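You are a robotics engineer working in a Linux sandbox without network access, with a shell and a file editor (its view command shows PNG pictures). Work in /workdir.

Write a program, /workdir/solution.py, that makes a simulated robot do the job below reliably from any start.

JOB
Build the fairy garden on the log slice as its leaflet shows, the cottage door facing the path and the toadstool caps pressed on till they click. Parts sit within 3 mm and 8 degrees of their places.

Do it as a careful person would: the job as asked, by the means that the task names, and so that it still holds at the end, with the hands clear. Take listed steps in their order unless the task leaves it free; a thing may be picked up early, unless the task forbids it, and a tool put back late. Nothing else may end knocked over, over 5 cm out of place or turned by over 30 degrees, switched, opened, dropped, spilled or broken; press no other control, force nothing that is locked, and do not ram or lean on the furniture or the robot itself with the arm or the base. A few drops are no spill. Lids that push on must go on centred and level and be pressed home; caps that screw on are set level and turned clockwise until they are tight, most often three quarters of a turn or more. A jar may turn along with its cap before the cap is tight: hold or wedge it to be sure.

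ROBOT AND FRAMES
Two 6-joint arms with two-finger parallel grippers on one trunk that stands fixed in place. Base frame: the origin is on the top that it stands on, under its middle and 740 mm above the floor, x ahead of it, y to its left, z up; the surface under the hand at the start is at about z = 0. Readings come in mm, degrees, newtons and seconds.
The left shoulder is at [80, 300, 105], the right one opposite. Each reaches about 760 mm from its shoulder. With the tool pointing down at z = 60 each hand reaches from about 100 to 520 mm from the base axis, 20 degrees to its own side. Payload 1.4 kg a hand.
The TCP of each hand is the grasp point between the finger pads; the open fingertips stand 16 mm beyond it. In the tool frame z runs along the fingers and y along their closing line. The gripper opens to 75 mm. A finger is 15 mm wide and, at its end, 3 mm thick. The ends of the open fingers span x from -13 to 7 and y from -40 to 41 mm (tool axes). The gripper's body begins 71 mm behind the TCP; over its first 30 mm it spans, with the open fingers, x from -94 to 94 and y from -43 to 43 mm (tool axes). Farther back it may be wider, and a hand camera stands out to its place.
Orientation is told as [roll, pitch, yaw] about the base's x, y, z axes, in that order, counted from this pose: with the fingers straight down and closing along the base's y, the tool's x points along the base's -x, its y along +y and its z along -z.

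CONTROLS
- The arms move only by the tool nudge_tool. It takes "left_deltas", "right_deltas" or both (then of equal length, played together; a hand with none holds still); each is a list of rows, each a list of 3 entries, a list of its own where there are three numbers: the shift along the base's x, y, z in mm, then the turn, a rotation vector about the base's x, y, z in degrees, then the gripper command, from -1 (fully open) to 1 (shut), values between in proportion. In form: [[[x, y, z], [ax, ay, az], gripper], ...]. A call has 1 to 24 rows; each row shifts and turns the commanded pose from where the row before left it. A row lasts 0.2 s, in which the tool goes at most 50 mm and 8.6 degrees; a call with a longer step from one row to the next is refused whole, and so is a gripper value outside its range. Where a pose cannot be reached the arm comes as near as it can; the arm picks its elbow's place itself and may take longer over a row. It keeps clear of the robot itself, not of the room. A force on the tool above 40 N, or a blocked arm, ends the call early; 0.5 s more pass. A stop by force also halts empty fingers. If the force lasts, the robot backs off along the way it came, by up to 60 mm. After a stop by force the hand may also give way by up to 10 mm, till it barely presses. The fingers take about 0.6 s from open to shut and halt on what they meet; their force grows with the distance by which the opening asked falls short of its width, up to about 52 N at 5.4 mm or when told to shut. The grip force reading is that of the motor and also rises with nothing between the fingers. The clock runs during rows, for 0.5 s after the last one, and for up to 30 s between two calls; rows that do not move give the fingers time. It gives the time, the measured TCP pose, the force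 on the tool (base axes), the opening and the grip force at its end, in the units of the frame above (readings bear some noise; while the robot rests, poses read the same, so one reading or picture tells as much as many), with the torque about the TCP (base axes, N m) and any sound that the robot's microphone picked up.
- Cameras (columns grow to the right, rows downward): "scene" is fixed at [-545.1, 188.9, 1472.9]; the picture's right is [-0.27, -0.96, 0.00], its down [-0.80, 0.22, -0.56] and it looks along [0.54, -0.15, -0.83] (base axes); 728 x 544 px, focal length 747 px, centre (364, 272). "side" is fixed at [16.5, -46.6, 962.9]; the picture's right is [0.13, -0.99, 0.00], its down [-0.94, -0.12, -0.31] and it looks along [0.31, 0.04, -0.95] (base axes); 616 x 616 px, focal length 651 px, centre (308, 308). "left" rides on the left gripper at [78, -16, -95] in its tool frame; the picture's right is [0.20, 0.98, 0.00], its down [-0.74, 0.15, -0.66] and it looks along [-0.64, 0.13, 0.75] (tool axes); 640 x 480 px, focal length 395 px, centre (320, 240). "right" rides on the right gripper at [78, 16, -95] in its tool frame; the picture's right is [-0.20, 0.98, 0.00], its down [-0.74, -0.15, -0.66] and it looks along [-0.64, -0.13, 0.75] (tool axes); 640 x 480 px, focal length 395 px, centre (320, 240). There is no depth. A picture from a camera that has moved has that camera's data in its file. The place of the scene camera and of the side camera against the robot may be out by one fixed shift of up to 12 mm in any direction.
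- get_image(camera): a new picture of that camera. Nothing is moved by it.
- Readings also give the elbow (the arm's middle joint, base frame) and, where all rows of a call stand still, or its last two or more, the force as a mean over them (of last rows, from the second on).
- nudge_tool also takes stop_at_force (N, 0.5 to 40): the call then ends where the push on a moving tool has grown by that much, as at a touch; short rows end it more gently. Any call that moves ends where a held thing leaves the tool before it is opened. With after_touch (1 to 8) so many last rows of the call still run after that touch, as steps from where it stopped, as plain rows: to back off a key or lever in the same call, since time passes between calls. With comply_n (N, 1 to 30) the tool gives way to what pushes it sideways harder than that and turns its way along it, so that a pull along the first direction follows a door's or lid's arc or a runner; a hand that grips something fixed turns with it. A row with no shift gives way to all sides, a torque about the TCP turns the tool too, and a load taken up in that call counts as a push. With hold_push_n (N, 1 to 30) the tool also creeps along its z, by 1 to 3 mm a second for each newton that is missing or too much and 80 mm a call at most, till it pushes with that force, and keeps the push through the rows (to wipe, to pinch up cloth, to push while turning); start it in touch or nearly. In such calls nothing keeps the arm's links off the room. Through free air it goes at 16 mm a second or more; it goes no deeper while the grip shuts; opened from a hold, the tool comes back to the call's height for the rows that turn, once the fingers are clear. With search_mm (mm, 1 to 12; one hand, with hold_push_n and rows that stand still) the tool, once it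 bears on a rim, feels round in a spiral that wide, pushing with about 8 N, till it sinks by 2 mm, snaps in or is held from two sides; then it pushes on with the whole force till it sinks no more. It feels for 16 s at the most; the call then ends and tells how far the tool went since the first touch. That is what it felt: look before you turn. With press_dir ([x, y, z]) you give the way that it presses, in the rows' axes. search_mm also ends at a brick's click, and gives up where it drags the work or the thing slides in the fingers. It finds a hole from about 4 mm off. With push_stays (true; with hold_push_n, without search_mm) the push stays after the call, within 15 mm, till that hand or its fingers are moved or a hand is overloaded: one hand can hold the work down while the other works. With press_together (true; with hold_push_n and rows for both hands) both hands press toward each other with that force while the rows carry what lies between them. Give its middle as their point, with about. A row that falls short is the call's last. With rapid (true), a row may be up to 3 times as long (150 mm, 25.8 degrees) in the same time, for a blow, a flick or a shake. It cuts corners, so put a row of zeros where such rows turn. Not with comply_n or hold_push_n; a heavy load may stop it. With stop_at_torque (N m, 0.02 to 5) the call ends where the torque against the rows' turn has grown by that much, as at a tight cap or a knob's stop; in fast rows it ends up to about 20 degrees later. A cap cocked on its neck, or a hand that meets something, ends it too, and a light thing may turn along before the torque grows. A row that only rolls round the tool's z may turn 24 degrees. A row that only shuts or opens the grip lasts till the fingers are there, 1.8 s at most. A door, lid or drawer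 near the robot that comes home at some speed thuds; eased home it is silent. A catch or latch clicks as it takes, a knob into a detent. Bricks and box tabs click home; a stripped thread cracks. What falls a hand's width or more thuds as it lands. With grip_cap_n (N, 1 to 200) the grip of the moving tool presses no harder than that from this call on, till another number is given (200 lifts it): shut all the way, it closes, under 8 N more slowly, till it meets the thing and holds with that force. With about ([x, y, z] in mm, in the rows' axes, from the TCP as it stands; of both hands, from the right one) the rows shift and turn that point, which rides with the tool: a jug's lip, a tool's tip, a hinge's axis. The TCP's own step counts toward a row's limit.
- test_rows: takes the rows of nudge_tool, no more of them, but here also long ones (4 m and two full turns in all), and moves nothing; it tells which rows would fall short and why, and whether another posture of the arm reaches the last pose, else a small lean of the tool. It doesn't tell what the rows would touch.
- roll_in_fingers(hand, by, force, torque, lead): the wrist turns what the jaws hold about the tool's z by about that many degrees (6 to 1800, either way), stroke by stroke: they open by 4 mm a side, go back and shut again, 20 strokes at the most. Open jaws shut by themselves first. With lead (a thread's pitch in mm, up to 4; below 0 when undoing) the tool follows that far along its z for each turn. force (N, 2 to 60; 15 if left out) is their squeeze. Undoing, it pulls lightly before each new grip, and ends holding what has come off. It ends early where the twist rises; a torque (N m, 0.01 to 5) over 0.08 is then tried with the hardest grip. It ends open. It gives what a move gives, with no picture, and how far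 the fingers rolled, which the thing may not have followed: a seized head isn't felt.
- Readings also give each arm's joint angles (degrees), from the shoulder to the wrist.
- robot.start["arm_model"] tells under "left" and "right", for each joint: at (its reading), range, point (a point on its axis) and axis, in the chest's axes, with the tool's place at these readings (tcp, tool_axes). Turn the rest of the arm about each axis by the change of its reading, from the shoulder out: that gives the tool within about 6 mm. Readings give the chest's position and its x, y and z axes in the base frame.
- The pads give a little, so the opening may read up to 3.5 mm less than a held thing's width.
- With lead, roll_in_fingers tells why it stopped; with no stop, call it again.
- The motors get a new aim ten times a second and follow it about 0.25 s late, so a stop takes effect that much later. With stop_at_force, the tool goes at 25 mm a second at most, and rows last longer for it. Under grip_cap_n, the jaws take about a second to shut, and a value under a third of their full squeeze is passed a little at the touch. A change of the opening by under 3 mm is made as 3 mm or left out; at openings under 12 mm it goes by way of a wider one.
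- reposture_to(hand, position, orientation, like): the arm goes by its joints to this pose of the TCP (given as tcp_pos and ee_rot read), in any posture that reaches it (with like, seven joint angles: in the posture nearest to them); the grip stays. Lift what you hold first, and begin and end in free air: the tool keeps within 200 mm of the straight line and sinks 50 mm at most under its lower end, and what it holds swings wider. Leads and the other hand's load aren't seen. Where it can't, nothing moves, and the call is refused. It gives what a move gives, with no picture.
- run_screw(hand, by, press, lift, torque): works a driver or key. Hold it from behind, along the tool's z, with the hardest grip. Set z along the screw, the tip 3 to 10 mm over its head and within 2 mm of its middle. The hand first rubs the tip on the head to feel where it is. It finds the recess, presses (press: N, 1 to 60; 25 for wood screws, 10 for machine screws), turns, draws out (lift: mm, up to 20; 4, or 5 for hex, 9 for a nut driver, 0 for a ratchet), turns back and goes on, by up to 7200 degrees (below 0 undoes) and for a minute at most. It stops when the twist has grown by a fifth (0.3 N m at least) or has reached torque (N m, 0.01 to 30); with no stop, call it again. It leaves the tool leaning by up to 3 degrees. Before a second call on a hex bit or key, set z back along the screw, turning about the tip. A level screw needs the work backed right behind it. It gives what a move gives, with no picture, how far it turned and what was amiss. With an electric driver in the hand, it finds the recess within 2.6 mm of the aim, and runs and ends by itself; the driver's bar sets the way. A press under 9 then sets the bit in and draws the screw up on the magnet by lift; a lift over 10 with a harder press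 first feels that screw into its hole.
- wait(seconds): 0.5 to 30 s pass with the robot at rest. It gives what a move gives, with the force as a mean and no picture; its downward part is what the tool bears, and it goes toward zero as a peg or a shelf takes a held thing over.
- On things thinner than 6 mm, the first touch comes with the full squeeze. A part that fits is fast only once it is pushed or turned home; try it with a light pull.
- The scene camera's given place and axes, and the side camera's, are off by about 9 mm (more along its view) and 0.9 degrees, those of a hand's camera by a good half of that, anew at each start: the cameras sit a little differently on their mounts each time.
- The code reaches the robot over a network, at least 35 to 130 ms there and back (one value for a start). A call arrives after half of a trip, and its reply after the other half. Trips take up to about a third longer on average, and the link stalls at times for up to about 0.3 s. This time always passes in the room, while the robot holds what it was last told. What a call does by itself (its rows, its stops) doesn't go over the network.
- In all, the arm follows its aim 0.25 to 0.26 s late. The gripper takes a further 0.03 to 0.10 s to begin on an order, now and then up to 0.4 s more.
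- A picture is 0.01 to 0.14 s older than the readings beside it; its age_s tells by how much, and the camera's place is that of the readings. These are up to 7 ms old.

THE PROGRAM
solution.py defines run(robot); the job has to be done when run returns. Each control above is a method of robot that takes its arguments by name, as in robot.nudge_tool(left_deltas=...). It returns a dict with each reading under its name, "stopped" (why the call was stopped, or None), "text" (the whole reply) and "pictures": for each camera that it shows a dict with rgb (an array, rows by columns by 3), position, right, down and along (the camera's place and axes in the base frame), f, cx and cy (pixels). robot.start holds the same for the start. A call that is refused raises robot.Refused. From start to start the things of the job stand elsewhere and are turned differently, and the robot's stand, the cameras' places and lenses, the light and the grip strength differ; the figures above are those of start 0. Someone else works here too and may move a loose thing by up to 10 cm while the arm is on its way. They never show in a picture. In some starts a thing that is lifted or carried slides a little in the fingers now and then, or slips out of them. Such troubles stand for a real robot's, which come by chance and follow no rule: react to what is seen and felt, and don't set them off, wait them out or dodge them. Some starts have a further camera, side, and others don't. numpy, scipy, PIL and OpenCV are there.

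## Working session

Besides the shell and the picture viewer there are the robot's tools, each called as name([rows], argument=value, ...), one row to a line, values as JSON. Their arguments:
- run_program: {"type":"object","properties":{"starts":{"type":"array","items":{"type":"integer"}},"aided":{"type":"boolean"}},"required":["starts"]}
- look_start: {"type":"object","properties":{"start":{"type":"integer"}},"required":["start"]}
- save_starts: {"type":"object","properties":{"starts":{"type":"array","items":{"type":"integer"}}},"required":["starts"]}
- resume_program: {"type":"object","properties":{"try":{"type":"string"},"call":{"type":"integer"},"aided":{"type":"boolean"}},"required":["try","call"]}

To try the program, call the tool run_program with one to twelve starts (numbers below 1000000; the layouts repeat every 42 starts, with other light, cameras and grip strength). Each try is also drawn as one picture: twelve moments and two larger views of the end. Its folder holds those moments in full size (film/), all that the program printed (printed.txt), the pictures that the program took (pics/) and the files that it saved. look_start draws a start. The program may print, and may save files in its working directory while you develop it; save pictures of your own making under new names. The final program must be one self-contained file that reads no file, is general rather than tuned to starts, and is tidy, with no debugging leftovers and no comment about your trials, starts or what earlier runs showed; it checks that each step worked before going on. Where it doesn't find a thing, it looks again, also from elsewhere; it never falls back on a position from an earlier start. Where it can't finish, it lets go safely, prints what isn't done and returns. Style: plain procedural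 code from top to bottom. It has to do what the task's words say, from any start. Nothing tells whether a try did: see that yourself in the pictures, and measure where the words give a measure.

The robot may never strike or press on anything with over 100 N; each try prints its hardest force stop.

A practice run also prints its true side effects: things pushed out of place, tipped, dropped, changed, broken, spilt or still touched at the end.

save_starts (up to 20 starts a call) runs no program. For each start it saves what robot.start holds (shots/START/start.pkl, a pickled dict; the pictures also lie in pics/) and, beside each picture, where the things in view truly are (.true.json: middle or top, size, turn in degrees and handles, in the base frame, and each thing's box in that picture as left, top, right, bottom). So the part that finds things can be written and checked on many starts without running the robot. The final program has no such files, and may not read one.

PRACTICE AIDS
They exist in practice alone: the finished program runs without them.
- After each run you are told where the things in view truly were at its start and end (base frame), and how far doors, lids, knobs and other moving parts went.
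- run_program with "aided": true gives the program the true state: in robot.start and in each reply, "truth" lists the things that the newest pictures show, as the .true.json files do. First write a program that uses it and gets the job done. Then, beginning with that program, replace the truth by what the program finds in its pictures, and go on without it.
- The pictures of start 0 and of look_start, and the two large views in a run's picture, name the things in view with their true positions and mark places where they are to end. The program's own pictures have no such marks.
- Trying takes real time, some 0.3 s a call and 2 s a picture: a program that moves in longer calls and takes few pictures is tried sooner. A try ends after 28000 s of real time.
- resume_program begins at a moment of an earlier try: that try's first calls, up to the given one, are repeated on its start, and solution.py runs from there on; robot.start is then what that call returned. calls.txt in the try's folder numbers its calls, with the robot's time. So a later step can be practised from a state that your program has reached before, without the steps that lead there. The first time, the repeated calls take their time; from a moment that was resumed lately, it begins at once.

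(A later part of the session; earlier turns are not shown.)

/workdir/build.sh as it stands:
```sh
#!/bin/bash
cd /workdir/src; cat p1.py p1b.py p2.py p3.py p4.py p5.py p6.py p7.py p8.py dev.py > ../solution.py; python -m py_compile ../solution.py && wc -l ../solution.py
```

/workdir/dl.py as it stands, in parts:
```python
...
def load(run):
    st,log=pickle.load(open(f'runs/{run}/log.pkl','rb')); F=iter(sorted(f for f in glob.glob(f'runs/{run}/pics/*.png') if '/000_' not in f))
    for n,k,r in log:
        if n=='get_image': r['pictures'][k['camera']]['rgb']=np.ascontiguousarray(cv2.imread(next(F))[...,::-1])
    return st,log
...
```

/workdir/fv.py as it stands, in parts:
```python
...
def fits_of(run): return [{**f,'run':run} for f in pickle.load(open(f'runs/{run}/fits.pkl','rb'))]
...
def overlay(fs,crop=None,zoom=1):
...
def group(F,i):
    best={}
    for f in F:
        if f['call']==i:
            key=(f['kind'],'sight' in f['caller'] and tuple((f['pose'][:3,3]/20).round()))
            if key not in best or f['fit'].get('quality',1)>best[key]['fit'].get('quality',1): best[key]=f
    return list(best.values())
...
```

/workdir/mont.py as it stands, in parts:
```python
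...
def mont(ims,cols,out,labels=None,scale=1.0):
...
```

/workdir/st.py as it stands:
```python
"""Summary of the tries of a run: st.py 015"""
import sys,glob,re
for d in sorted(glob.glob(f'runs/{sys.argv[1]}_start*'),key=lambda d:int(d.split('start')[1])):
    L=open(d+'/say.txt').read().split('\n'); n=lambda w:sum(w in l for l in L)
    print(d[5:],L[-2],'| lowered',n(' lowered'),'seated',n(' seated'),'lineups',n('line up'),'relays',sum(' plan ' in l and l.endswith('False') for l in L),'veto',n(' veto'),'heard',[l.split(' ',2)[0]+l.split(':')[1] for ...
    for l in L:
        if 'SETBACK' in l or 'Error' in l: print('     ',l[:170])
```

run_program(starts=[0,1,2,3,4,6,7,8,9,10,11,12], aided=true)

```text
start 0: the program ran to its end; ended at 207 s after 129 calls; force stops 0; side effects: none; picture: runs/015_start0/film.png
truly, at the start (base frame, mm): log slice middle [363.0, -84.0, 23.0], turned -56.0 degrees; fairy cottage middle [476.0, -293.0, 30.0], turned 48.0 degrees; cottage roof middle [607.0, -352.0, 19.0], turned -43.0 degrees; chimney pot middle [233.0, 115.0, 17.0], turned 80.0 degrees; toy lantern middle [37.0, 93.0, 49.0], turned -45.0 degrees; toadstool stem middle [-10.0, -94.0, 24.0], turned 31.0 degrees; toadstool stem middle [200.0, 42.0, 24.0], turned -34.0 degrees; toadstool stem middle [165.0, 210.0, 24.0], turned -149.0 degrees; picket fence middle [551.0, -245.0, 31.0], turned -39.0 degrees; picket fence middle [579.0, -211.0, 31.0], turned -39.0 degrees; rose arch middle [606.0, -177.0, 50.0], turned -39.0 degrees; toadstool cap middle [134.0, 118.0, 10.0], turned 97.0 degrees; toadstool cap middle [120.0, -178.0, 10.0], turned -88.0 degrees; toadstool cap middle [267.0, 181.0, 10.0], turned 80.0 degrees; fence holder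 middle [579.0, -211.0, 10.0], turned -39.0 degrees; fairy garden leaflet middle [529.0, 151.0, 133.0], turned -49.0 degrees
truly, at the end (base frame, mm): log slice middle [363.0, -84.0, 23.0], turned -56.0 degrees; fairy cottage middle [405.0, -55.0, 58.0], turned -55.0 degrees; cottage roof middle [572.0, -410.0, 19.0], turned -48.0 degrees; chimney pot middle [233.0, 115.0, 17.0], turned 80.0 degrees; toy lantern middle [37.0, 93.0, 49.0], turned -45.0 degrees; toadstool stem middle [-10.0, -94.0, 24.0], turned 31.0 degrees; toadstool stem middle [200.0, 42.0, 24.0], turned -34.0 degrees; toadstool stem middle [165.0, 210.0, 24.0], turned -149.0 degrees; picket fence middle [551.0, -245.0, 31.0], turned -39.0 degrees; picket fence middle [579.0, -211.0, 31.0], turned -39.0 degrees; rose arch middle [606.0, -177.0, 50.0], turned -39.0 degrees; toadstool cap middle [134.0, 118.0, 10.0], turned 97.0 degrees; toadstool cap middle [120.0, -178.0, 10.0], turned -88.0 degrees; toadstool cap middle [267.0, 181.0, 10.0], turned 80.0 degrees; handle bar middle [-76.0, 404.0, 32.0], turned -39.0 degrees; fairy garden leaflet middle [529.0, 151.0, 133.0], turned -49.0 degrees
Setback: the roof isn't where it was
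Setback: a pose is out of the right arm's reach
Setback: a pose is out of the right arm's reach
Setback: a pose is out of the right arm's reach
Setback: a pose is out of the right arm's reach
Setback: a pose is out of the right arm's reach
Not done: roof, pot, stem, stem, stem, cap, cap, cap, lantern, fence, fence, arch

start 1: the program ran to its end; ended at 474 s after 473 calls; force stops 0; side effects: none; picture: runs/015_start1/film.png
truly, at the start (base frame, mm): log slice middle [304.0, 60.0, 23.0], turned -140.0 degrees; fairy cottage middle [-7.0, -138.0, 30.0], turned 86.0 degrees; cottage roof middle [29.0, 148.0, 19.0], turned -51.0 degrees; chimney pot middle [488.0, 224.0, 17.0], turned 34.0 degrees; toy lantern middle [476.0, 386.0, 49.0], turned -137.0 degrees; toadstool stem middle [252.0, 230.0, 24.0], turned 59.0 degrees; toadstool stem middle [524.0, 119.0, 24.0], turned 66.0 degrees; toadstool stem middle [524.0, 323.0, 24.0], turned -64.0 degrees; picket fence middle [143.0, -80.0, 31.0], turned -147.0 degrees; picket fence middle [167.0, -117.0, 31.0], turned -147.0 degrees; rose arch middle [192.0, -154.0, 50.0], turned -147.0 degrees; toadstool cap middle [557.0, 177.0, 10.0], turned 31.0 degrees; toadstool cap middle [260.0, 402.0, 10.0], turned 178.0 degrees; toadstool cap middle [389.0, 482.0, 10.0], turned 88.0 degrees; fairy garden leaflet middle [472.0, -215.0, 133.0], turned -136.0 degrees; fence holder middle [167.0, -117.0, 10.0], turned -147.0 degrees
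truly, at the end (base frame, mm): log slice middle [304.0, 60.0, 23.0], turned -140.0 degrees; fairy cottage middle [337.0, 20.0, 58.0], turned -140.0 degrees; cottage roof middle [29.0, 148.0, 19.0], turned -51.0 degrees; chimney pot middle [488.0, 224.0, 17.0], turned 34.0 degrees; toy lantern middle [476.0, 386.0, 49.0], turned -137.0 degrees; toadstool stem middle [252.0, 230.0, 24.0], turned 59.0 degrees; toadstool stem middle [524.0, 119.0, 24.0], turned 66.0 degrees; toadstool stem middle [524.0, 323.0, 24.0], turned -64.0 degrees; picket fence middle [143.0, -80.0, 31.0], turned -147.0 degrees; picket fence middle [167.0, -117.0, 31.0], turned -147.0 degrees; rose arch middle [192.0, -154.0, 50.0], turned -147.0 degrees; toadstool cap middle [557.0, 177.0, 10.0], turned 31.0 degrees; toadstool cap middle [260.0, 402.0, 10.0], turned 178.0 degrees; toadstool cap middle [389.0, 482.0, 10.0], turned 88.0 degrees; peg holder middle [415.0, 329.0, 10.0], turned -137.0 degrees; fairy garden leaflet middle [472.0, -215.0, 133.0], turned -136.0 degrees
Setback: the right arm found no free way
Setback: the right arm found no free way
Setback: a move of the right hand ended early: out of reach
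Setback: a move of the right hand ended early: out of reach
Setback: a move of the right hand ended early: out of reach
Setback: a move of the right hand ended early: out of reach
Not done: roof, pot, stem, stem, stem, cap, cap, cap, lantern, fence, fence, arch

start 2: the program ran to its end; ended at 620 s after 487 calls; force stops 0; side effects: fairy stem is still touched; picture: runs/015_start2/film.png
truly, at the start (base frame, mm): log slice middle [365.0, -254.0, 23.0], turned -87.0 degrees; fairy cottage middle [144.0, -455.0, 30.0], turned -132.0 degrees; cottage roof middle [547.0, -495.0, 19.0], turned -120.0 degrees; chimney pot middle [178.0, -246.0, 17.0], turned 164.0 degrees; toy lantern middle [95.0, 45.0, 49.0], turned -59.0 degrees; toadstool stem middle [346.0, -90.0, 24.0], turned 14.0 degrees; toadstool stem middle [271.0, 7.0, 24.0], turned 66.0 degrees; toadstool stem middle [310.0, -436.0, 24.0], turned -156.0 degrees; picket fence middle [300.0, -541.0, 31.0], turned -95.0 degrees; picket fence middle [343.0, -545.0, 31.0], turned -95.0 degrees; rose arch middle [387.0, -549.0, 50.0], turned -95.0 degrees; toadstool cap middle [177.0, 144.0, 10.0], turned 58.0 degrees; toadstool cap middle [457.0, -17.0, 10.0], turned -114.0 degrees; toadstool cap middle [319.0, 83.0, 10.0], turned 88.0 degrees; handle bar middle [382.0, 390.0, 32.0], turned -84.0 degrees; fence holder middle [343.0, -545.0, 10.0], turned -95.0 degrees
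truly, at the end (base frame, mm): log slice middle [365.0, -254.0, 23.0], turned -87.0 degrees; fairy cottage middle [417.0, -251.0, 58.0], turned -87.0 degrees; cottage roof middle [417.0, -251.0, 99.0], turned -88.0 degrees; chimney pot middle [416.0, -251.0, 125.0], turned 75.0 degrees; toy lantern middle [95.0, 45.0, 49.0], turned -59.0 degrees; toadstool stem middle [368.0, -171.0, 51.0], turned -12.0 degrees; toadstool stem middle [355.0, -340.0, 138.0], turned 3.0 degrees; toadstool stem middle [422.0, -182.0, 51.0], turned -108.0 degrees; picket fence middle [300.0, -541.0, 31.0], turned -95.0 degrees; picket fence middle [343.0, -545.0, 31.0], turned -95.0 degrees; rose arch middle [387.0, -549.0, 50.0], turned -95.0 degrees; toadstool cap middle [177.0, 144.0, 10.0], turned 58.0 degrees; toadstool cap middle [457.0, -17.0, 10.0], turned -114.0 degrees; toadstool cap middle [319.0, 83.0, 10.0], turned 88.0 degrees; fence holder middle [343.0, -545.0, 10.0], turned -95.0 degrees; thumb nut middle [292.0, 370.0, 7.0], turned -90.0 degrees
Setback: the slice isn't where it was
Setback: the slice isn't where it was
Setback: the slice isn't where it was
Setback: the slice isn't where it was
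Setback: the stem can't be put there as it is held
Setback: the stem can't be put there as it is held
Setback: the stem can't be put there as it is held
Not done: stem, cap, cap, cap, lantern, fence, fence, arch

start 3: the program ran to its end; ended at 240 s after 128 calls; force stops 0; side effects: none; picture: runs/015_start3/film.png
truly, at the start (base frame, mm): log slice middle [304.0, -253.0, 23.0], turned -94.0 degrees; fairy cottage middle [132.0, -374.0, 30.0], turned -104.0 degrees; cottage roof middle [100.0, -620.0, 19.0], turned 9.0 degrees; chimney pot middle [297.0, -8.0, 17.0], turned 93.0 degrees; toy lantern middle [118.0, 55.0, 49.0], turned -87.0 degrees; toadstool stem middle [427.0, -21.0, 24.0], turned 82.0 degrees; toadstool stem middle [390.0, -52.0, 24.0], turned 0.0 degrees; toadstool stem middle [292.0, -79.0, 24.0], turned 39.0 degrees; picket fence middle [305.0, -534.0, 31.0], turned -86.0 degrees; picket fence middle [349.0, -531.0, 31.0], turned -86.0 degrees; rose arch middle [393.0, -528.0, 50.0], turned -86.0 degrees; toadstool cap middle [502.0, 65.0, 10.0], turned -152.0 degrees; toadstool cap middle [353.0, 192.0, 10.0], turned -133.0 degrees; toadstool cap middle [247.0, 202.0, 10.0], turned 87.0 degrees; handle bar middle [382.0, 390.0, 32.0], turned -84.0 degrees; thumb nut middle [292.0, 370.0, 7.0], turned -90.0 degrees
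truly, at the end (base frame, mm): log slice middle [304.0, -253.0, 23.0], turned -94.0 degrees; fairy cottage middle [132.0, -374.0, 30.0], turned -104.0 degrees; cottage roof middle [100.0, -620.0, 19.0], turned 9.0 degrees; chimney pot middle [297.0, -8.0, 17.0], turned 93.0 degrees; toy lantern middle [118.0, 55.0, 49.0], turned -87.0 degrees; toadstool stem middle [427.0, -21.0, 24.0], turned 82.0 degrees; toadstool stem middle [390.0, -52.0, 24.0], turned 0.0 degrees; toadstool stem middle [292.0, -79.0, 24.0], turned 39.0 degrees; picket fence middle [305.0, -534.0, 31.0], turned -86.0 degrees; picket fence middle [349.0, -531.0, 31.0], turned -86.0 degrees; rose arch middle [393.0, -528.0, 50.0], turned -86.0 degrees; toadstool cap middle [502.0, 65.0, 10.0], turned -152.0 degrees; toadstool cap middle [353.0, 192.0, 10.0], turned -133.0 degrees; toadstool cap middle [247.0, 202.0, 10.0], turned 87.0 degrees; thumb nut middle [292.0, 370.0, 7.0], turned -90.0 degrees; thumb nut middle [292.0, 450.0, 7.0], turned -90.0 degrees
Setback: a move of the right hand ended early: out of reach
Setback: no camera can be brought near the place to look at
Setback: a pose is out of the left arm's reach
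Setback: a pose is out of the left arm's reach
Setback: a pose is out of the left arm's reach
Setback: a pose is out of the left arm's reach
Not done: cottage, roof, pot, stem, stem, stem, cap, cap, cap, lantern, fence, fence, arch

start 4: the program ran to its end; ended at 564 s after 365 calls; force stops 0; side effects: none; picture: runs/015_start4/film.png
truly, at the start (base frame, mm): log slice middle [351.0, 27.0, 23.0], turned -84.0 degrees; fairy cottage middle [41.0, -123.0, 30.0], turned -57.0 degrees; cottage roof middle [162.0, -113.0, 19.0], turned 79.0 degrees; chimney pot middle [312.0, 220.0, 17.0], turned -80.0 degrees; toy lantern middle [230.0, 392.0, 49.0], turned -91.0 degrees; toadstool stem middle [166.0, 374.0, 8.0], turned -78.0 degrees; toadstool stem middle [241.0, 489.0, 24.0], turned 66.0 degrees; toadstool stem middle [162.0, 188.0, 24.0], turned -94.0 degrees; picket fence middle [405.0, -173.0, 31.0], turned -102.0 degrees; picket fence middle [448.0, -182.0, 31.0], turned -102.0 degrees; rose arch middle [492.0, -192.0, 50.0], turned -102.0 degrees; toadstool cap middle [123.0, -19.0, 10.0], turned 100.0 degrees; toadstool cap middle [345.0, 266.0, 10.0], turned 83.0 degrees; toadstool cap middle [391.0, 212.0, 10.0], turned 103.0 degrees; fence holder middle [448.0, -182.0, 10.0], turned -102.0 degrees; peg holder middle [228.0, 308.0, 10.0], turned -91.0 degrees
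truly, at the end (base frame, mm): log slice middle [351.0, 27.0, 23.0], turned -84.0 degrees; fairy cottage middle [402.0, 32.0, 58.0], turned -84.0 degrees; cottage roof middle [401.0, 32.0, 99.0], turned 96.0 degrees; chimney pot middle [401.0, 31.0, 125.0], turned -90.0 degrees; toy lantern middle [230.0, 392.0, 49.0], turned -91.0 degrees; toadstool stem middle [166.0, 374.0, 8.0], turned -78.0 degrees; toadstool stem middle [404.0, 102.0, 51.0], turned 41.0 degrees; toadstool stem middle [348.0, 111.0, 51.0], turned -73.0 degrees; picket fence middle [405.0, -173.0, 31.0], turned -102.0 degrees; picket fence middle [448.0, -182.0, 31.0], turned -102.0 degrees; rose arch middle [492.0, -192.0, 50.0], turned -102.0 degrees; toadstool cap middle [123.0, -19.0, 10.0], turned 100.0 degrees; toadstool cap middle [345.0, 266.0, 10.0], turned 83.0 degrees; toadstool cap middle [391.0, 212.0, 10.0], turned 103.0 degrees; peg holder middle [228.0, 308.0, 10.0], turned -91.0 degrees; fence holder middle [448.0, -182.0, 10.0], turned -102.0 degrees
Setback: no grasp was found for the stem
Setback: no grasp was found for the stem
Setback: no grasp was found for the stem
Setback: a pose is out of the left arm's reach
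Setback: a pose is out of the left arm's reach
Setback: a pose is out of the left arm's reach
Not done: stem, cap, cap, cap, lantern, fence, fence, arch

start 6: the program ran to its end; ended at 863 s after 747 calls; force stops 0; side effects: none; picture: runs/015_start6/film.png
truly, at the start (base frame, mm): log slice middle [332.0, 40.0, 23.0], turned -90.0 degrees; fairy cottage middle [148.0, -33.0, 30.0], turned 111.0 degrees; cottage roof middle [147.0, -140.0, 19.0], turned -141.0 degrees; chimney pot middle [405.0, 189.0, 17.0], turned 147.0 degrees; toy lantern middle [201.0, 399.0, 49.0], turned -99.0 degrees; toadstool stem middle [460.0, 222.0, 24.0], turned 151.0 degrees; toadstool stem middle [461.0, 377.0, 24.0], turned 143.0 degrees; toadstool stem middle [395.0, 372.0, 24.0], turned 49.0 degrees; picket fence middle [314.0, -177.0, 31.0], turned -71.0 degrees; picket fence middle [356.0, -163.0, 31.0], turned -71.0 degrees; rose arch middle [398.0, -149.0, 50.0], turned -71.0 degrees; toadstool cap middle [289.0, 246.0, 10.0], turned -138.0 degrees; toadstool cap middle [418.0, 281.0, 10.0], turned -66.0 degrees; toadstool cap middle [156.0, 172.0, 10.0], turned -96.0 degrees; fence holder middle [356.0, -163.0, 10.0], turned -71.0 degrees; peg holder middle [188.0, 316.0, 10.0], turned -99.0 degrees
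truly, at the end (base frame, mm): log slice middle [332.0, 40.0, 23.0], turned -90.0 degrees; fairy cottage middle [384.0, 39.0, 58.0], turned -90.0 degrees; cottage roof middle [384.0, 40.0, 99.0], turned -90.0 degrees; chimney pot middle [384.0, 40.0, 125.0], turned 130.0 degrees; toy lantern middle [326.0, -16.0, 67.0], turned 179.0 degrees; toadstool stem middle [384.0, -36.0, 51.0], turned 172.0 degrees; toadstool stem middle [338.0, 124.0, 51.0], turned 34.0 degrees; picket fence middle [273.0, 106.0, 49.0], turned -118.0 degrees; picket fence middle [273.0, -26.0, 49.0], turned -62.0 degrees; rose arch middle [244.0, 40.0, 68.0], turned -89.0 degrees; toadstool cap middle [392.0, 110.0, 76.0], turned 104.0 degrees; toadstool cap middle [384.0, -36.0, 76.0], turned -36.0 degrees; toadstool cap middle [338.0, 124.0, 76.0], turned 10.0 degrees; peg holder middle [188.0, 316.0, 10.0], turned -99.0 degrees; fence holder middle [356.0, -163.0, 10.0], turned -72.0 degrees; pump barrel middle [303.0, -706.0, 67.0], turned -90.0 degrees
Setback: the slice isn't where it was
The garden is built.

start 7: the program ran to its end; ended at 572 s after 434 calls; force stops 0; side effects: fairy stem is still touched; picture: runs/015_start7/film.png
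truly, at the start (base frame, mm): log slice middle [366.0, -70.0, 23.0], turned -94.0 degrees; fairy cottage middle [188.0, -284.0, 30.0], turned -79.0 degrees; cottage roof middle [226.0, -388.0, 19.0], turned 151.0 degrees; chimney pot middle [299.0, 133.0, 17.0], turned 100.0 degrees; toy lantern middle [243.0, 326.0, 49.0], turned -94.0 degrees; toadstool stem middle [428.0, 205.0, 24.0], turned 65.0 degrees; toadstool stem middle [411.0, 247.0, 24.0], turned -123.0 degrees; toadstool stem middle [382.0, 160.0, 24.0], turned -117.0 degrees; picket fence middle [401.0, -312.0, 31.0], turned -79.0 degrees; picket fence middle [444.0, -303.0, 31.0], turned -79.0 degrees; rose arch middle [487.0, -294.0, 50.0], turned -79.0 degrees; toadstool cap middle [167.0, -87.0, 10.0], turned -122.0 degrees; toadstool cap middle [149.0, 16.0, 10.0], turned -168.0 degrees; toadstool cap middle [285.0, 416.0, 10.0], turned -106.0 degrees; fence holder middle [444.0, -303.0, 10.0], turned -79.0 degrees; peg holder middle [237.0, 242.0, 10.0], turned -94.0 degrees
truly, at the end (base frame, mm): log slice middle [366.0, -70.0, 23.0], turned -94.0 degrees; fairy cottage middle [419.0, -73.0, 58.0], turned -94.0 degrees; cottage roof middle [419.0, -72.0, 99.0], turned 86.0 degrees; chimney pot middle [418.0, -72.0, 125.0], turned 37.0 degrees; toy lantern middle [243.0, 326.0, 49.0], turned -94.0 degrees; toadstool stem middle [378.0, 13.0, 51.0], turned 132.0 degrees; toadstool stem middle [413.0, -150.0, 96.0], turned -176.0 degrees; toadstool stem middle [431.0, -4.0, 51.0], turned 143.0 degrees; picket fence middle [401.0, -312.0, 31.0], turned -79.0 degrees; picket fence middle [444.0, -303.0, 31.0], turned -79.0 degrees; rose arch middle [487.0, -294.0, 50.0], turned -79.0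 degrees; toadstool cap middle [167.0, -87.0, 10.0], turned -122.0 degrees; toadstool cap middle [149.0, 16.0, 10.0], turned -168.0 degrees; toadstool cap middle [285.0, 416.0, 10.0], turned -106.0 degrees; fence holder middle [444.0, -303.0, 10.0], turned -79.0 degrees; fairy garden leaflet middle [634.0, -160.0, 133.0], turned -91.0 degrees
Setback: the pot didn't go into its seat
Setback: the slice isn't where it was
Setback: a pose is out of the left arm's reach
Setback: a pose is out of the left arm's reach
Setback: a pose is out of the left arm's reach
Setback: a pose is out of the left arm's reach
Setback: the stem can't be put there as it is held
Not done: stem, cap, cap, cap, lantern, fence, fence, arch

start 8: the program ran to its end; ended at 906 s after 710 calls; force stops 0; side effects: none; picture: runs/015_start8/film.png
truly, at the start (base frame, mm): log slice middle [343.0, 1.0, 23.0], turned -87.0 degrees; fairy cottage middle [113.0, 2.0, 30.0], turned 122.0 degrees; cottage roof middle [155.0, -157.0, 19.0], turned 36.0 degrees; chimney pot middle [198.0, 158.0, 17.0], turned 141.0 degrees; toy lantern middle [242.0, 389.0, 49.0], turned -90.0 degrees; toadstool stem middle [314.0, 475.0, 24.0], turned -22.0 degrees; toadstool stem middle [185.0, -74.0, 24.0], turned -99.0 degrees; toadstool stem middle [137.0, 335.0, 24.0], turned 66.0 degrees; picket fence middle [345.0, -230.0, 31.0], turned -108.0 degrees; picket fence middle [387.0, -243.0, 31.0], turned -108.0 degrees; rose arch middle [429.0, -257.0, 50.0], turned -108.0 degrees; toadstool cap middle [381.0, 236.0, 10.0], turned -96.0 degrees; toadstool cap middle [421.0, 464.0, 10.0], turned 137.0 degrees; toadstool cap middle [139.0, 160.0, 10.0], turned 87.0 degrees; fence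 holder middle [387.0, -243.0, 10.0], turned -108.0 degrees; thumb nut middle [292.0, 670.0, 7.0], turned -90.0 degrees
truly, at the end (base frame, mm): log slice middle [343.0, 1.0, 23.0], turned -87.0 degrees; fairy cottage middle [394.0, 4.0, 58.0], turned -86.0 degrees; cottage roof middle [394.0, 3.0, 99.0], turned 94.0 degrees; chimney pot middle [394.0, 3.0, 125.0], turned 102.0 degrees; toy lantern middle [340.0, -56.0, 67.0], turned -132.0 degrees; toadstool stem middle [344.0, 85.0, 51.0], turned -32.0 degrees; toadstool stem middle [398.0, 74.0, 51.0], turned -113.0 degrees; toadstool stem middle [399.0, -72.0, 51.0], turned -171.0 degrees; picket fence middle [280.0, 63.0, 49.0], turned -115.0 degrees; picket fence middle [288.0, -69.0, 49.0], turned -59.0 degrees; rose arch middle [255.0, -4.0, 68.0], turned -87.0 degrees; toadstool cap middle [398.0, 74.0, 76.0], turned -149.0 degrees; toadstool cap middle [344.0, 85.0, 76.0], turned 61.0 degrees; toadstool cap middle [399.0, -72.0, 76.0], turned 78.0 degrees; peg holder middle [242.0, 305.0, 10.0], turned -90.0 degrees; fence holder middle [386.0, -244.0, 10.0], turned -108.0 degrees
Setback: the slice isn't where it was
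The garden is built.

start 9: the program ran to its end; ended at 1026 s after 819 calls; force stops 0; side effects: none; picture: runs/015_start9/film.png
truly, at the start (base frame, mm): log slice middle [236.0, 9.0, 23.0], turned 91.0 degrees; fairy cottage middle [414.0, 88.0, 30.0], turned -19.0 degrees; cottage roof middle [203.0, -196.0, 19.0], turned 174.0 degrees; chimney pot middle [423.0, 211.0, 17.0], turned -168.0 degrees; toy lantern middle [259.0, 373.0, 49.0], turned -92.0 degrees; toadstool stem middle [315.0, 351.0, 24.0], turned 18.0 degrees; toadstool stem middle [406.0, 277.0, 24.0], turned -107.0 degrees; toadstool stem middle [378.0, 391.0, 24.0], turned -162.0 degrees; picket fence middle [344.0, -191.0, 31.0], turned -94.0 degrees; picket fence middle [388.0, -195.0, 31.0], turned -94.0 degrees; rose arch middle [432.0, -198.0, 50.0], turned -94.0 degrees; toadstool cap middle [41.0, 122.0, 10.0], turned -14.0 degrees; toadstool cap middle [448.0, 359.0, 10.0], turned 107.0 degrees; toadstool cap middle [343.0, 249.0, 10.0], turned -40.0 degrees; fence holder middle [388.0, -195.0, 10.0], turned -94.0 degrees; peg holder middle [256.0, 289.0, 10.0], turned -92.0 degrees
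truly, at the end (base frame, mm): log slice middle [236.0, 9.0, 23.0], turned 91.0 degrees; fairy cottage middle [184.0, 8.0, 58.0], turned 91.0 degrees; cottage roof middle [184.0, 8.0, 99.0], turned -89.0 degrees; chimney pot middle [184.0, 8.0, 125.0], turned 116.0 degrees; toy lantern middle [240.0, 65.0, 67.0], turned -177.0 degrees; toadstool stem middle [177.0, -61.0, 51.0], turned 19.0 degrees; toadstool stem middle [182.0, 84.0, 51.0], turned 167.0 degrees; toadstool stem middle [231.0, -74.0, 51.0], turned -148.0 degrees; picket fence middle [295.0, -55.0, 49.0], turned -117.0 degrees; picket fence middle [293.0, 77.0, 49.0], turned -61.0 degrees; rose arch middle [323.0, 11.0, 68.0], turned -89.0 degrees; toadstool cap middle [177.0, -61.0, 76.0], turned -49.0 degrees; toadstool cap middle [231.0, -74.0, 76.0], turned 62.0 degrees; toadstool cap middle [182.0, 84.0, 76.0], turned -113.0 degrees; peg holder middle [256.0, 289.0, 10.0], turned -92.0 degrees; fence holder middle [388.0, -195.0, 10.0], turned -95.0 degrees
Setback: the pot didn't go into its seat
Setback: the slice isn't where it was
Setback: the slice isn't where it was
The garden is built.

start 10: the program ran to its end; ended at 164 s after 89 calls; force stops 0; side effects: none; picture: runs/015_start10/film.png
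truly, at the start (base frame, mm): log slice middle [330.0, -62.0, 23.0], turned -93.0 degrees; fairy cottage middle [631.0, -256.0, 30.0], turned -23.0 degrees; cottage roof middle [265.0, -347.0, 19.0], turned -52.0 degrees; chimney pot middle [429.0, 175.0, 17.0], turned 173.0 degrees; toy lantern middle [239.0, 289.0, 49.0], turned -91.0 degrees; toadstool stem middle [329.0, 168.0, 24.0], turned -28.0 degrees; toadstool stem middle [143.0, 115.0, 24.0], turned 167.0 degrees; toadstool stem middle [404.0, 341.0, 24.0], turned 93.0 degrees; picket fence middle [344.0, -272.0, 31.0], turned -94.0 degrees; picket fence middle [388.0, -275.0, 31.0], turned -94.0 degrees; rose arch middle [432.0, -278.0, 50.0], turned -94.0 degrees; toadstool cap middle [335.0, 368.0, 10.0], turned -122.0 degrees; toadstool cap middle [379.0, 215.0, 10.0], turned -133.0 degrees; toadstool cap middle [139.0, -137.0, 10.0], turned 65.0 degrees; fence holder middle [388.0, -275.0, 10.0], turned -94.0 degrees; peg holder middle [237.0, 205.0, 10.0], turned -91.0 degrees
truly, at the end (base frame, mm): log slice middle [330.0, -62.0, 23.0], turned -93.0 degrees; fairy cottage middle [568.0, -264.0, 30.0], turned -22.0 degrees; cottage roof middle [265.0, -347.0, 19.0], turned -52.0 degrees; chimney pot middle [429.0, 175.0, 17.0], turned 173.0 degrees; toy lantern middle [239.0, 289.0, 49.0], turned -91.0 degrees; toadstool stem middle [329.0, 168.0, 24.0], turned -28.0 degrees; toadstool stem middle [143.0, 115.0, 24.0], turned 167.0 degrees; toadstool stem middle [404.0, 341.0, 24.0], turned 93.0 degrees; picket fence middle [344.0, -272.0, 31.0], turned -94.0 degrees; picket fence middle [388.0, -275.0, 31.0], turned -94.0 degrees; rose arch middle [432.0, -278.0, 50.0], turned -94.0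 degrees; toadstool cap middle [335.0, 368.0, 10.0], turned -122.0 degrees; toadstool cap middle [379.0, 215.0, 10.0], turned -133.0 degrees; toadstool cap middle [139.0, -137.0, 10.0], turned 65.0 degrees; peg holder middle [237.0, 205.0, 10.0], turned -91.0 degrees; fence holder middle [388.0, -275.0, 10.0], turned -94.0 degrees
Setback: the cottage isn't where it was
Setback: a pose is out of the right arm's reach
Setback: a pose is out of the right arm's reach
Setback: a pose is out of the right arm's reach
Setback: a pose is out of the right arm's reach
Setback: a pose is out of the right arm's reach
Not done: cottage, roof, pot, stem, stem, stem, cap, cap, cap, lantern, fence, fence, arch

start 11: the program ran to its end; ended at 438 s after 324 calls; force stops 0; side effects: fairy stem is still touched; picture: runs/015_start11/film.png
truly, at the start (base frame, mm): log slice middle [254.0, -85.0, 23.0], turned -74.0 degrees; fairy cottage middle [187.0, -324.0, 30.0], turned 121.0 degrees; cottage roof middle [350.0, -441.0, 19.0], turned 99.0 degrees; chimney pot middle [402.0, 202.0, 17.0], turned 158.0 degrees; toy lantern middle [219.0, 310.0, 49.0], turned -93.0 degrees; toadstool stem middle [363.0, 197.0, 24.0], turned -48.0 degrees; toadstool stem middle [118.0, 147.0, 24.0], turned -15.0 degrees; toadstool stem middle [511.0, 152.0, 24.0], turned 144.0 degrees; picket fence middle [364.0, -309.0, 31.0], turned -100.0 degrees; picket fence middle [407.0, -317.0, 31.0], turned -100.0 degrees; rose arch middle [451.0, -325.0, 50.0], turned -100.0 degrees; toadstool cap middle [452.0, 66.0, 10.0], turned -165.0 degrees; toadstool cap middle [437.0, 139.0, 10.0], turned 107.0 degrees; toadstool cap middle [509.0, 215.0, 10.0], turned -127.0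 degrees; fence holder middle [407.0, -317.0, 10.0], turned -100.0 degrees; peg holder middle [215.0, 227.0, 10.0], turned -93.0 degrees
truly, at the end (base frame, mm): log slice middle [254.0, -85.0, 23.0], turned -74.0 degrees; fairy cottage middle [303.0, -70.0, 58.0], turned -74.0 degrees; cottage roof middle [303.0, -71.0, 99.0], turned -74.0 degrees; chimney pot middle [302.0, -71.0, 125.0], turned 73.0 degrees; toy lantern middle [219.0, 310.0, 49.0], turned -93.0 degrees; toadstool stem middle [292.0, -1.0, 51.0], turned 122.0 degrees; toadstool stem middle [236.0, -2.0, 51.0], turned -107.0 degrees; toadstool stem middle [325.0, -141.0, 99.0], turned 119.0 degrees; picket fence middle [364.0, -309.0, 31.0], turned -100.0 degrees; picket fence middle [407.0, -317.0, 31.0], turned -100.0 degrees; rose arch middle [451.0, -325.0, 50.0], turned -100.0 degrees; toadstool cap middle [452.0, 66.0, 10.0], turned -165.0 degrees; toadstool cap middle [437.0, 139.0, 10.0], turned 107.0 degrees; toadstool cap middle [509.0, 215.0, 10.0], turned -127.0 degrees; fence holder middle [407.0, -317.0, 10.0], turned -100.0 degrees; fairy garden leaflet middle [611.0, -163.0, 133.0], turned -87.0 degrees
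Setback: the slice isn't where it was
Setback: a pose is out of the left arm's reach
Setback: a pose is out of the left arm's reach
Setback: a pose is out of the left arm's reach
Setback: a pose is out of the left arm's reach
Setback: a pose is out of the left arm's reach
Setback: the stem can't be put there as it is held
Not done: stem, cap, cap, cap, lantern, fence, fence, arch

start 12: the program ran to its end; ended at 616 s after 425 calls; force stops 0; side effects: none; picture: runs/015_start12/film.png
truly, at the start (base frame, mm): log slice middle [328.0, -72.0, 23.0], turned 77.0 degrees; fairy cottage middle [13.0, -163.0, 30.0], turned 156.0 degrees; cottage roof middle [220.0, -280.0, 19.0], turned -94.0 degrees; chimney pot middle [372.0, 206.0, 17.0], turned 73.0 degrees; toy lantern middle [242.0, 289.0, 49.0], turned -90.0 degrees; toadstool stem middle [343.0, 104.0, 24.0], turned -28.0 degrees; toadstool stem middle [69.0, 136.0, 24.0], turned 176.0 degrees; toadstool stem middle [124.0, 263.0, 24.0], turned -171.0 degrees; picket fence middle [409.0, -284.0, 31.0], turned -89.0 degrees; picket fence middle [453.0, -283.0, 31.0], turned -89.0 degrees; rose arch middle [497.0, -282.0, 50.0], turned -89.0 degrees; toadstool cap middle [360.0, 161.0, 10.0], turned 83.0 degrees; toadstool cap middle [307.0, 317.0, 10.0], turned 35.0 degrees; toadstool cap middle [441.0, 169.0, 10.0], turned -33.0 degrees; fence holder middle [453.0, -283.0, 10.0], turned -89.0 degrees; peg holder middle [242.0, 205.0, 10.0], turned -90.0 degrees
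truly, at the end (base frame, mm): log slice middle [328.0, -72.0, 23.0], turned 77.0 degrees; fairy cottage middle [277.0, -61.0, 58.0], turned 77.0 degrees; cottage roof middle [278.0, -60.0, 99.0], turned -103.0 degrees; chimney pot middle [278.0, -60.0, 125.0], turned 20.0 degrees; toy lantern middle [242.0, 289.0, 49.0], turned -90.0 degrees; toadstool stem middle [254.0, -126.0, 51.0], turned -58.0 degrees; toadstool stem middle [303.0, -152.0, 51.0], turned 92.0 degrees; toadstool stem middle [124.0, 263.0, 24.0], turned -171.0 degrees; picket fence middle [409.0, -284.0, 31.0], turned -89.0 degrees; picket fence middle [453.0, -283.0, 31.0], turned -89.0 degrees; rose arch middle [497.0, -282.0, 50.0], turned -89.0 degrees; toadstool cap middle [360.0, 161.0, 10.0], turned 83.0 degrees; toadstool cap middle [307.0, 317.0, 10.0], turned 35.0 degrees; toadstool cap middle [441.0, 169.0, 10.0], turned -33.0 degrees; peg holder middle [242.0, 205.0, 10.0], turned -90.0 degrees; thumb nut middle [292.0, 570.0, 7.0], turned -90.0 degrees
Setback: no grasp was found for the stem
Setback: no grasp was found for the stem
Setback: no grasp was found for the stem
Setback: no grasp was found for the stem
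Setback: no grasp was found for the stem
Setback: no grasp was found for the stem
Not done: stem, cap, cap, cap, lantern, fence, fence, arch
```

```bash
cd /workdir; python st.py 015 | grep -v "out of the\|no grasp"
```

```text
015_start0 129 207s cpu 33.17 | lowered 1 seated 1 lineups 4 relays 0 veto 0 heard []
      127 201s SETBACK the roof isn't where it was
015_start1 473 474s cpu 49.4 | lowered 1 seated 1 lineups 4 relays 0 veto 0 heard []
      142 158s SETBACK the right arm found no free way
      209 203s SETBACK the right arm found no free way
      289 311s SETBACK a move of the right hand ended early: out of reach
      359 368s SETBACK a move of the right hand ended early: out of reach
      398 421s SETBACK a move of the right hand ended early: out of reach
      435 458s SETBACK a move of the right hand ended early: out of reach
015_start2 487 620s cpu 57.14 | lowered 6 seated 5 lineups 24 relays 0 veto 0 heard []
      357 412s SETBACK the slice isn't where it was
      376 443s SETBACK the slice isn't where it was
      397 481s SETBACK the slice isn't where it was
      457 567s SETBACK the slice isn't where it was
      473 599s SETBACK the stem can't be put there as it is held
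      487 620s SETBACK the stem can't be put there as it is held
015_start3 128 240s cpu 40.94 | lowered 0 seated 0 lineups 0 relays 0 veto 0 heard []
      104 191s SETBACK a move of the right hand ended early: out of reach
      125 224s SETBACK no camera can be brought near the place to look at
015_start4 365 564s cpu 76.7 | lowered 5 seated 5 lineups 21 relays 1 veto 0 heard []
015_start6 747 863s cpu 75.27 | lowered 13 seated 13 lineups 56 relays 0 veto 0 heard []
      469 546s SETBACK the slice isn't where it was
015_start7 434 572s cpu 51.96 | lowered 11 seated 5 lineups 43 relays 0 veto 0 heard []
      281 378s SETBACK the pot didn't go into its seat
      434 572s SETBACK the slice isn't where it was
015_start8 710 906s cpu 72.43 | lowered 13 seated 13 lineups 49 relays 0 veto 0 heard []
      455 594s SETBACK the slice isn't where it was
015_start9 819 1026s cpu 82.76 | lowered 20 seated 13 lineups 63 relays 0 veto 0 heard []
      269 342s SETBACK the pot didn't go into its seat
      386 490s SETBACK the slice isn't where it was
      459 583s SETBACK the slice isn't where it was
015_start10 89 164s cpu 42.28 | lowered 0 seated 0 lineups 0 relays 1 veto 0 heard []
      87 159s SETBACK the cottage isn't where it was
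015_start11 324 437s cpu 45.67 | lowered 5 seated 5 lineups 17 relays 0 veto 0 heard []
      324 437s SETBACK the slice isn't where it was
015_start12 425 616s cpu 84.23 | lowered 5 seated 5 lineups 20 relays 0 veto 0 heard []
```

```bash
cd /workdir; for s in 2 6 7 8 9 11; do grep -B1 "SETBACK the slice" runs/015_start$s/say.txt | grep observe | cut -c1-110; done; cat > t2.py <<'E'
from fv import *
L=[a.split(':') for a in sys.argv[2].split(',')]; crop=int(sys.argv[3]) if len(sys.argv)>3 else None
mont([overlay(group(fits_of(f'{sys.argv[1]}_start{s}'),int(i)),crop,max(1,480//crop) if crop else 1) for s,i in L],min(len(L),2 if len(L)==4 else 3),'v/a.png',[':'.join(x) for x in L],1 if crop or len(L)<5 else .8)
E
python t2.py 015 2:357,6:469,8:455,9:386,9:459,11:324
```

```text
357 412s observe slice 0.31 0.39 0.39 8 [-0.02, 0.01, 0.02, 0.47, 0.59, 0.65]
376 443s observe slice 0.0 0 0.3 0 None
397 481s observe slice 0.0 0 0.33 0 None
457 567s observe slice 0.0 0 0.45 0 None
469 546s observe slice 0.0 0 0.19 0 None
434 572s observe slice 0.0 0 0.28 0 None
455 594s observe slice 0.0 0 0.26 0 None
386 490s observe slice 0.0 0 0.31 0 None
459 583s observe slice 0.52 0.78 0.19 9 [0.03, -0.0, -0.03, 0.35, 0.09, 0.4]
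324 437s observe slice 0.0 0 0.23 0 None
```

View /workdir/v/a.png

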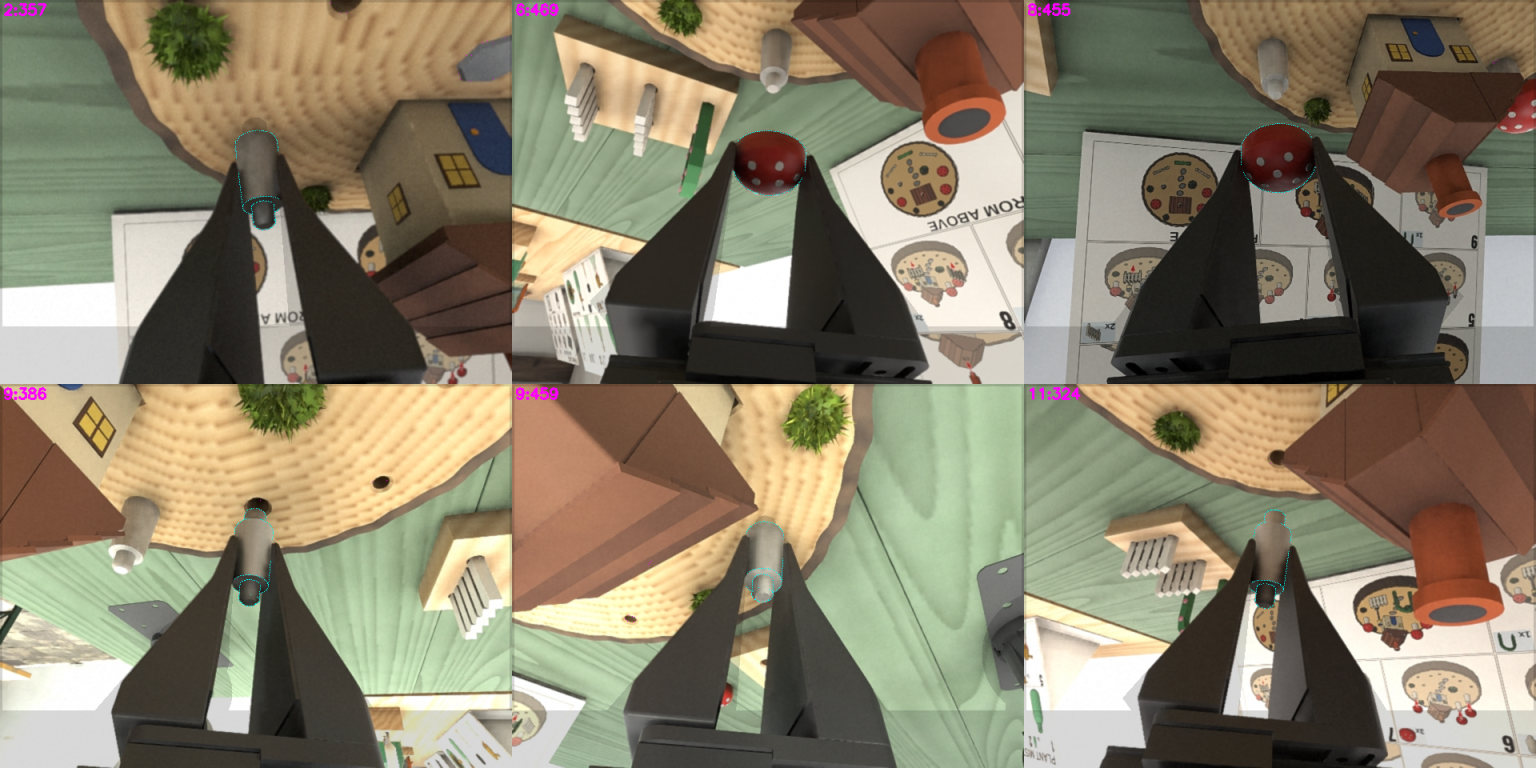

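```bash
cd /workdir; grep -v "confirm\|choose\| \[(\|\[\]$\|stock\|follow" runs/015_start1/say.txt | sed -n '/== roof/,$p' | cut -c1-190 | head -24; echo; grep -v "\[(\|\[\]$\|stock\|follow" runs/015_start3/say.txt | tail -22| cut -c1-190; python - <<'E'
import pickle
for run,i in (('015_start1',289),('015_start1',359),('015_start3',104)):
    n,k,r=pickle.load(open(f'/workdir/runs/{run}/log.pkl','rb'))[1][i-1]
    print(run,[l for l in r['text'].split('\n') if not l.startswith(('left_','right_','chest','time_s'))],r['right_joint angles'],r['left_joint angles'],len(list(k.values())[0]))
E
```

```text
281 297s ====== roof (0, 52, 80, 0)
281 297s plan [24.96, 148.38, 19.2] right 1.35 54.6 27.0 True
283 298s travel right [[91.0, 26.0, 83.0, 45.0, 71.0, -37.0]]
288 310s observe roof 0.5 0.57 0.93 386 [-0.89, -1.24, -0.4, -4.4, 1.78, -1.26]
289 311s SETBACK a move of the right hand ended early: out of reach
295 313s travel right [[77.0, 20.0, 66.0, 65.0, 60.0, -4.0], [80.0, 25.0, 73.0, 70.0, 70.0, 85.0]]
305 322s travel right [[76.0, 9.0, 64.0, 78.0, 74.0, 55.0], [96.0, 3.0, 82.0, 69.0, 93.0, -109.0]]
322 335s travel right [[66.0, 2.0, 97.0, 65.0, 66.0, 99.0], [76.0, 6.0, 99.0, 53.0, 63.0, 103.0]]
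328 350s ====== roof (0, 52, 80, 0)
328 350s plan [24.43, 148.61, 19.2] right 2.65 54.6 33.0 True
352 352s travel right [[70.0, -7.0, 88.0, 84.0, 68.0, 97.0], [90.0, 22.0, 91.0, 36.0, 68.0, -36.0]]
358 366s observe roof 0.63 0.66 0.73 297 [0.04, 0.02, -0.12, -1.38, -1.16, 0.87]
359 368s SETBACK a move of the right hand ended early: out of reach
369 370s travel right [[81.0, 17.0, 68.0, 58.0, 66.0, -33.0], [76.0, 14.0, 86.0, 63.0, 63.0, 111.0]]
377 382s travel right [[79.0, 15.0, 68.0, 63.0, 85.0, -6.0], [99.0, 25.0, 68.0, 74.0, 91.0, -94.0]]
384 395s travel right [[93.0, 28.0, 65.0, 68.0, 86.0, -95.0], [72.0, 36.0, 61.0, 82.0, 57.0, 84.0]]
389 407s ====== roof (0, 52, 80, 0)
389 407s plan [23.75, 148.22, 19.2] right 3.88 54.6 39.0 True
392 409s travel right [[78.0, 24.0, 72.0, 49.0, 66.0, 3.0], [88.0, 19.0, 99.0, 27.0, 64.0, -35.0]]
397 420s observe roof 0.62 0.66 0.76 279 [0.1, -0.07, -0.06, -0.17, 0.1, 0.95]
398 421s SETBACK a move of the right hand ended early: out of reach
413 423s travel right [[77.0, -9.0, 77.0, 76.0, 88.0, 26.0], [75.0, 12.0, 92.0, 58.0, 61.0, 109.0]]
418 434s travel right [[71.0, 30.0, 67.0, 78.0, 55.0, 49.0]]
422 439s travel right [[79.0, 28.0, 70.0, 74.0, 68.0, 100.0]]

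108 198s travel left [[71.0, 36.0, 54.0, 59.0, 72.0, -71.0]]
113 208s travel left [[71.0, 34.0, 55.0, 57.0, 68.0, 110.0]]
120 219s travel left [[68.0, 42.0, 42.0, 57.0, 59.0, 89.0], [64.0, 57.0, 37.0, 57.0, 50.0, 90.0]]
125 224s confirm slice [299.13, -260.45, 26.5] 0.48 [0.62]
125 224s choose [0.57, 0.16] [[0.0, 0.0, 96.0], [0.0, 0.0, 18.0]]
125 224s confirm fence holder [344.2, -537.89, 10.0] 0.54 [0.55, 0.53, 0.66]
125 224s choose [0.67, 0.6, 0.39] [[-0.0, -0.0, -105.0], [0.0, 0.0, 75.0], [0.0, 0.0, -15.0]]
125 224s confirm cottage [126.76, -381.57, 30.05] 0.62 [0.68, 0.7, 0.55]
125 224s choose [0.31, 0.54, 0.31, 0.19, 0.19] [[0.0, 0.0, 120.0], [0.0, 0.0, 0.0], [0.0, 0.0, 45.0], [-52.0, 126.0, 22.0], [-100.0, 100.0, 43.0]]
125 224s confirm roof [95.46, -627.79, 19.2] 0.48 [0.55]
125 224s confirm arch [389.73, -536.71, 49.5] 0.48 [0.61, 0.47]
125 224s confirm fence [301.45, -541.59, 32.25] 0.56 [0.51, 0.62, 0.65]
125 224s confirm fence [344.73, -536.74, 32.25] 0.53 [0.36, 0.65, 0.73]
125 224s ====== cottage (0, 52, 28, 0)
125 224s door [0.2, 0.0, 0.1, -2.86]
125 224s SETBACK no camera can be brought near the place to look at
125 224s SETBACK a pose is out of the left arm's reach
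125 224s SETBACK a pose is out of the left arm's reach
125 224s SETBACK a pose is out of the left arm's reach
125 224s SETBACK a pose is out of the left arm's reach
126 224s travel left [[-20.0, -35.0, 95.0, 80.0, 90.0, 0.0]]
128 240s cpu 40.94
015_start1 ["right hand out of reach, approached as far as the arm can: row 3 (row 3: the arm would meet the robot's body; short by 7.0 mm and 0.0 degrees)", "right joints allow a turn about the tool's z of: [160.0, -80.0]"] [91.2, 26.6, 0.0, 84.9, 42.6, 71.8, -36.3] [-19.4, -35.0, 0.0, 94.7, 80.2, 90.6, 0.3] 6
015_start1 ["right hand out of reach, approached as far as the arm can: row 3 (row 3: the arm would meet the robot's body; short by 4.0 mm and 0.0 degrees)", "right joints allow a turn about the tool's z of: [160.0, -80.0]"] [89.5, 22.4, 0.0, 93.1, 33.9, 67.3, -36.4] [-19.3, -35.0, 0.0, 94.7, 80.2, 90.6, 0.3] 6
015_start3 ["right hand out of reach, approached as far as the arm can: row 4 (row 4: the arm would meet the robot's body; short by 5.0 mm and 0.0 degrees)", "right joints allow a turn about the tool's z of: [40.0, 0.0]"] [-75.8, -12.9, 0.0, 133.5, 77.1, 81.5, 27.9] [-19.1, -35.6, 0.0, 95.9, 79.4, 90.6, 0.4] 6
```

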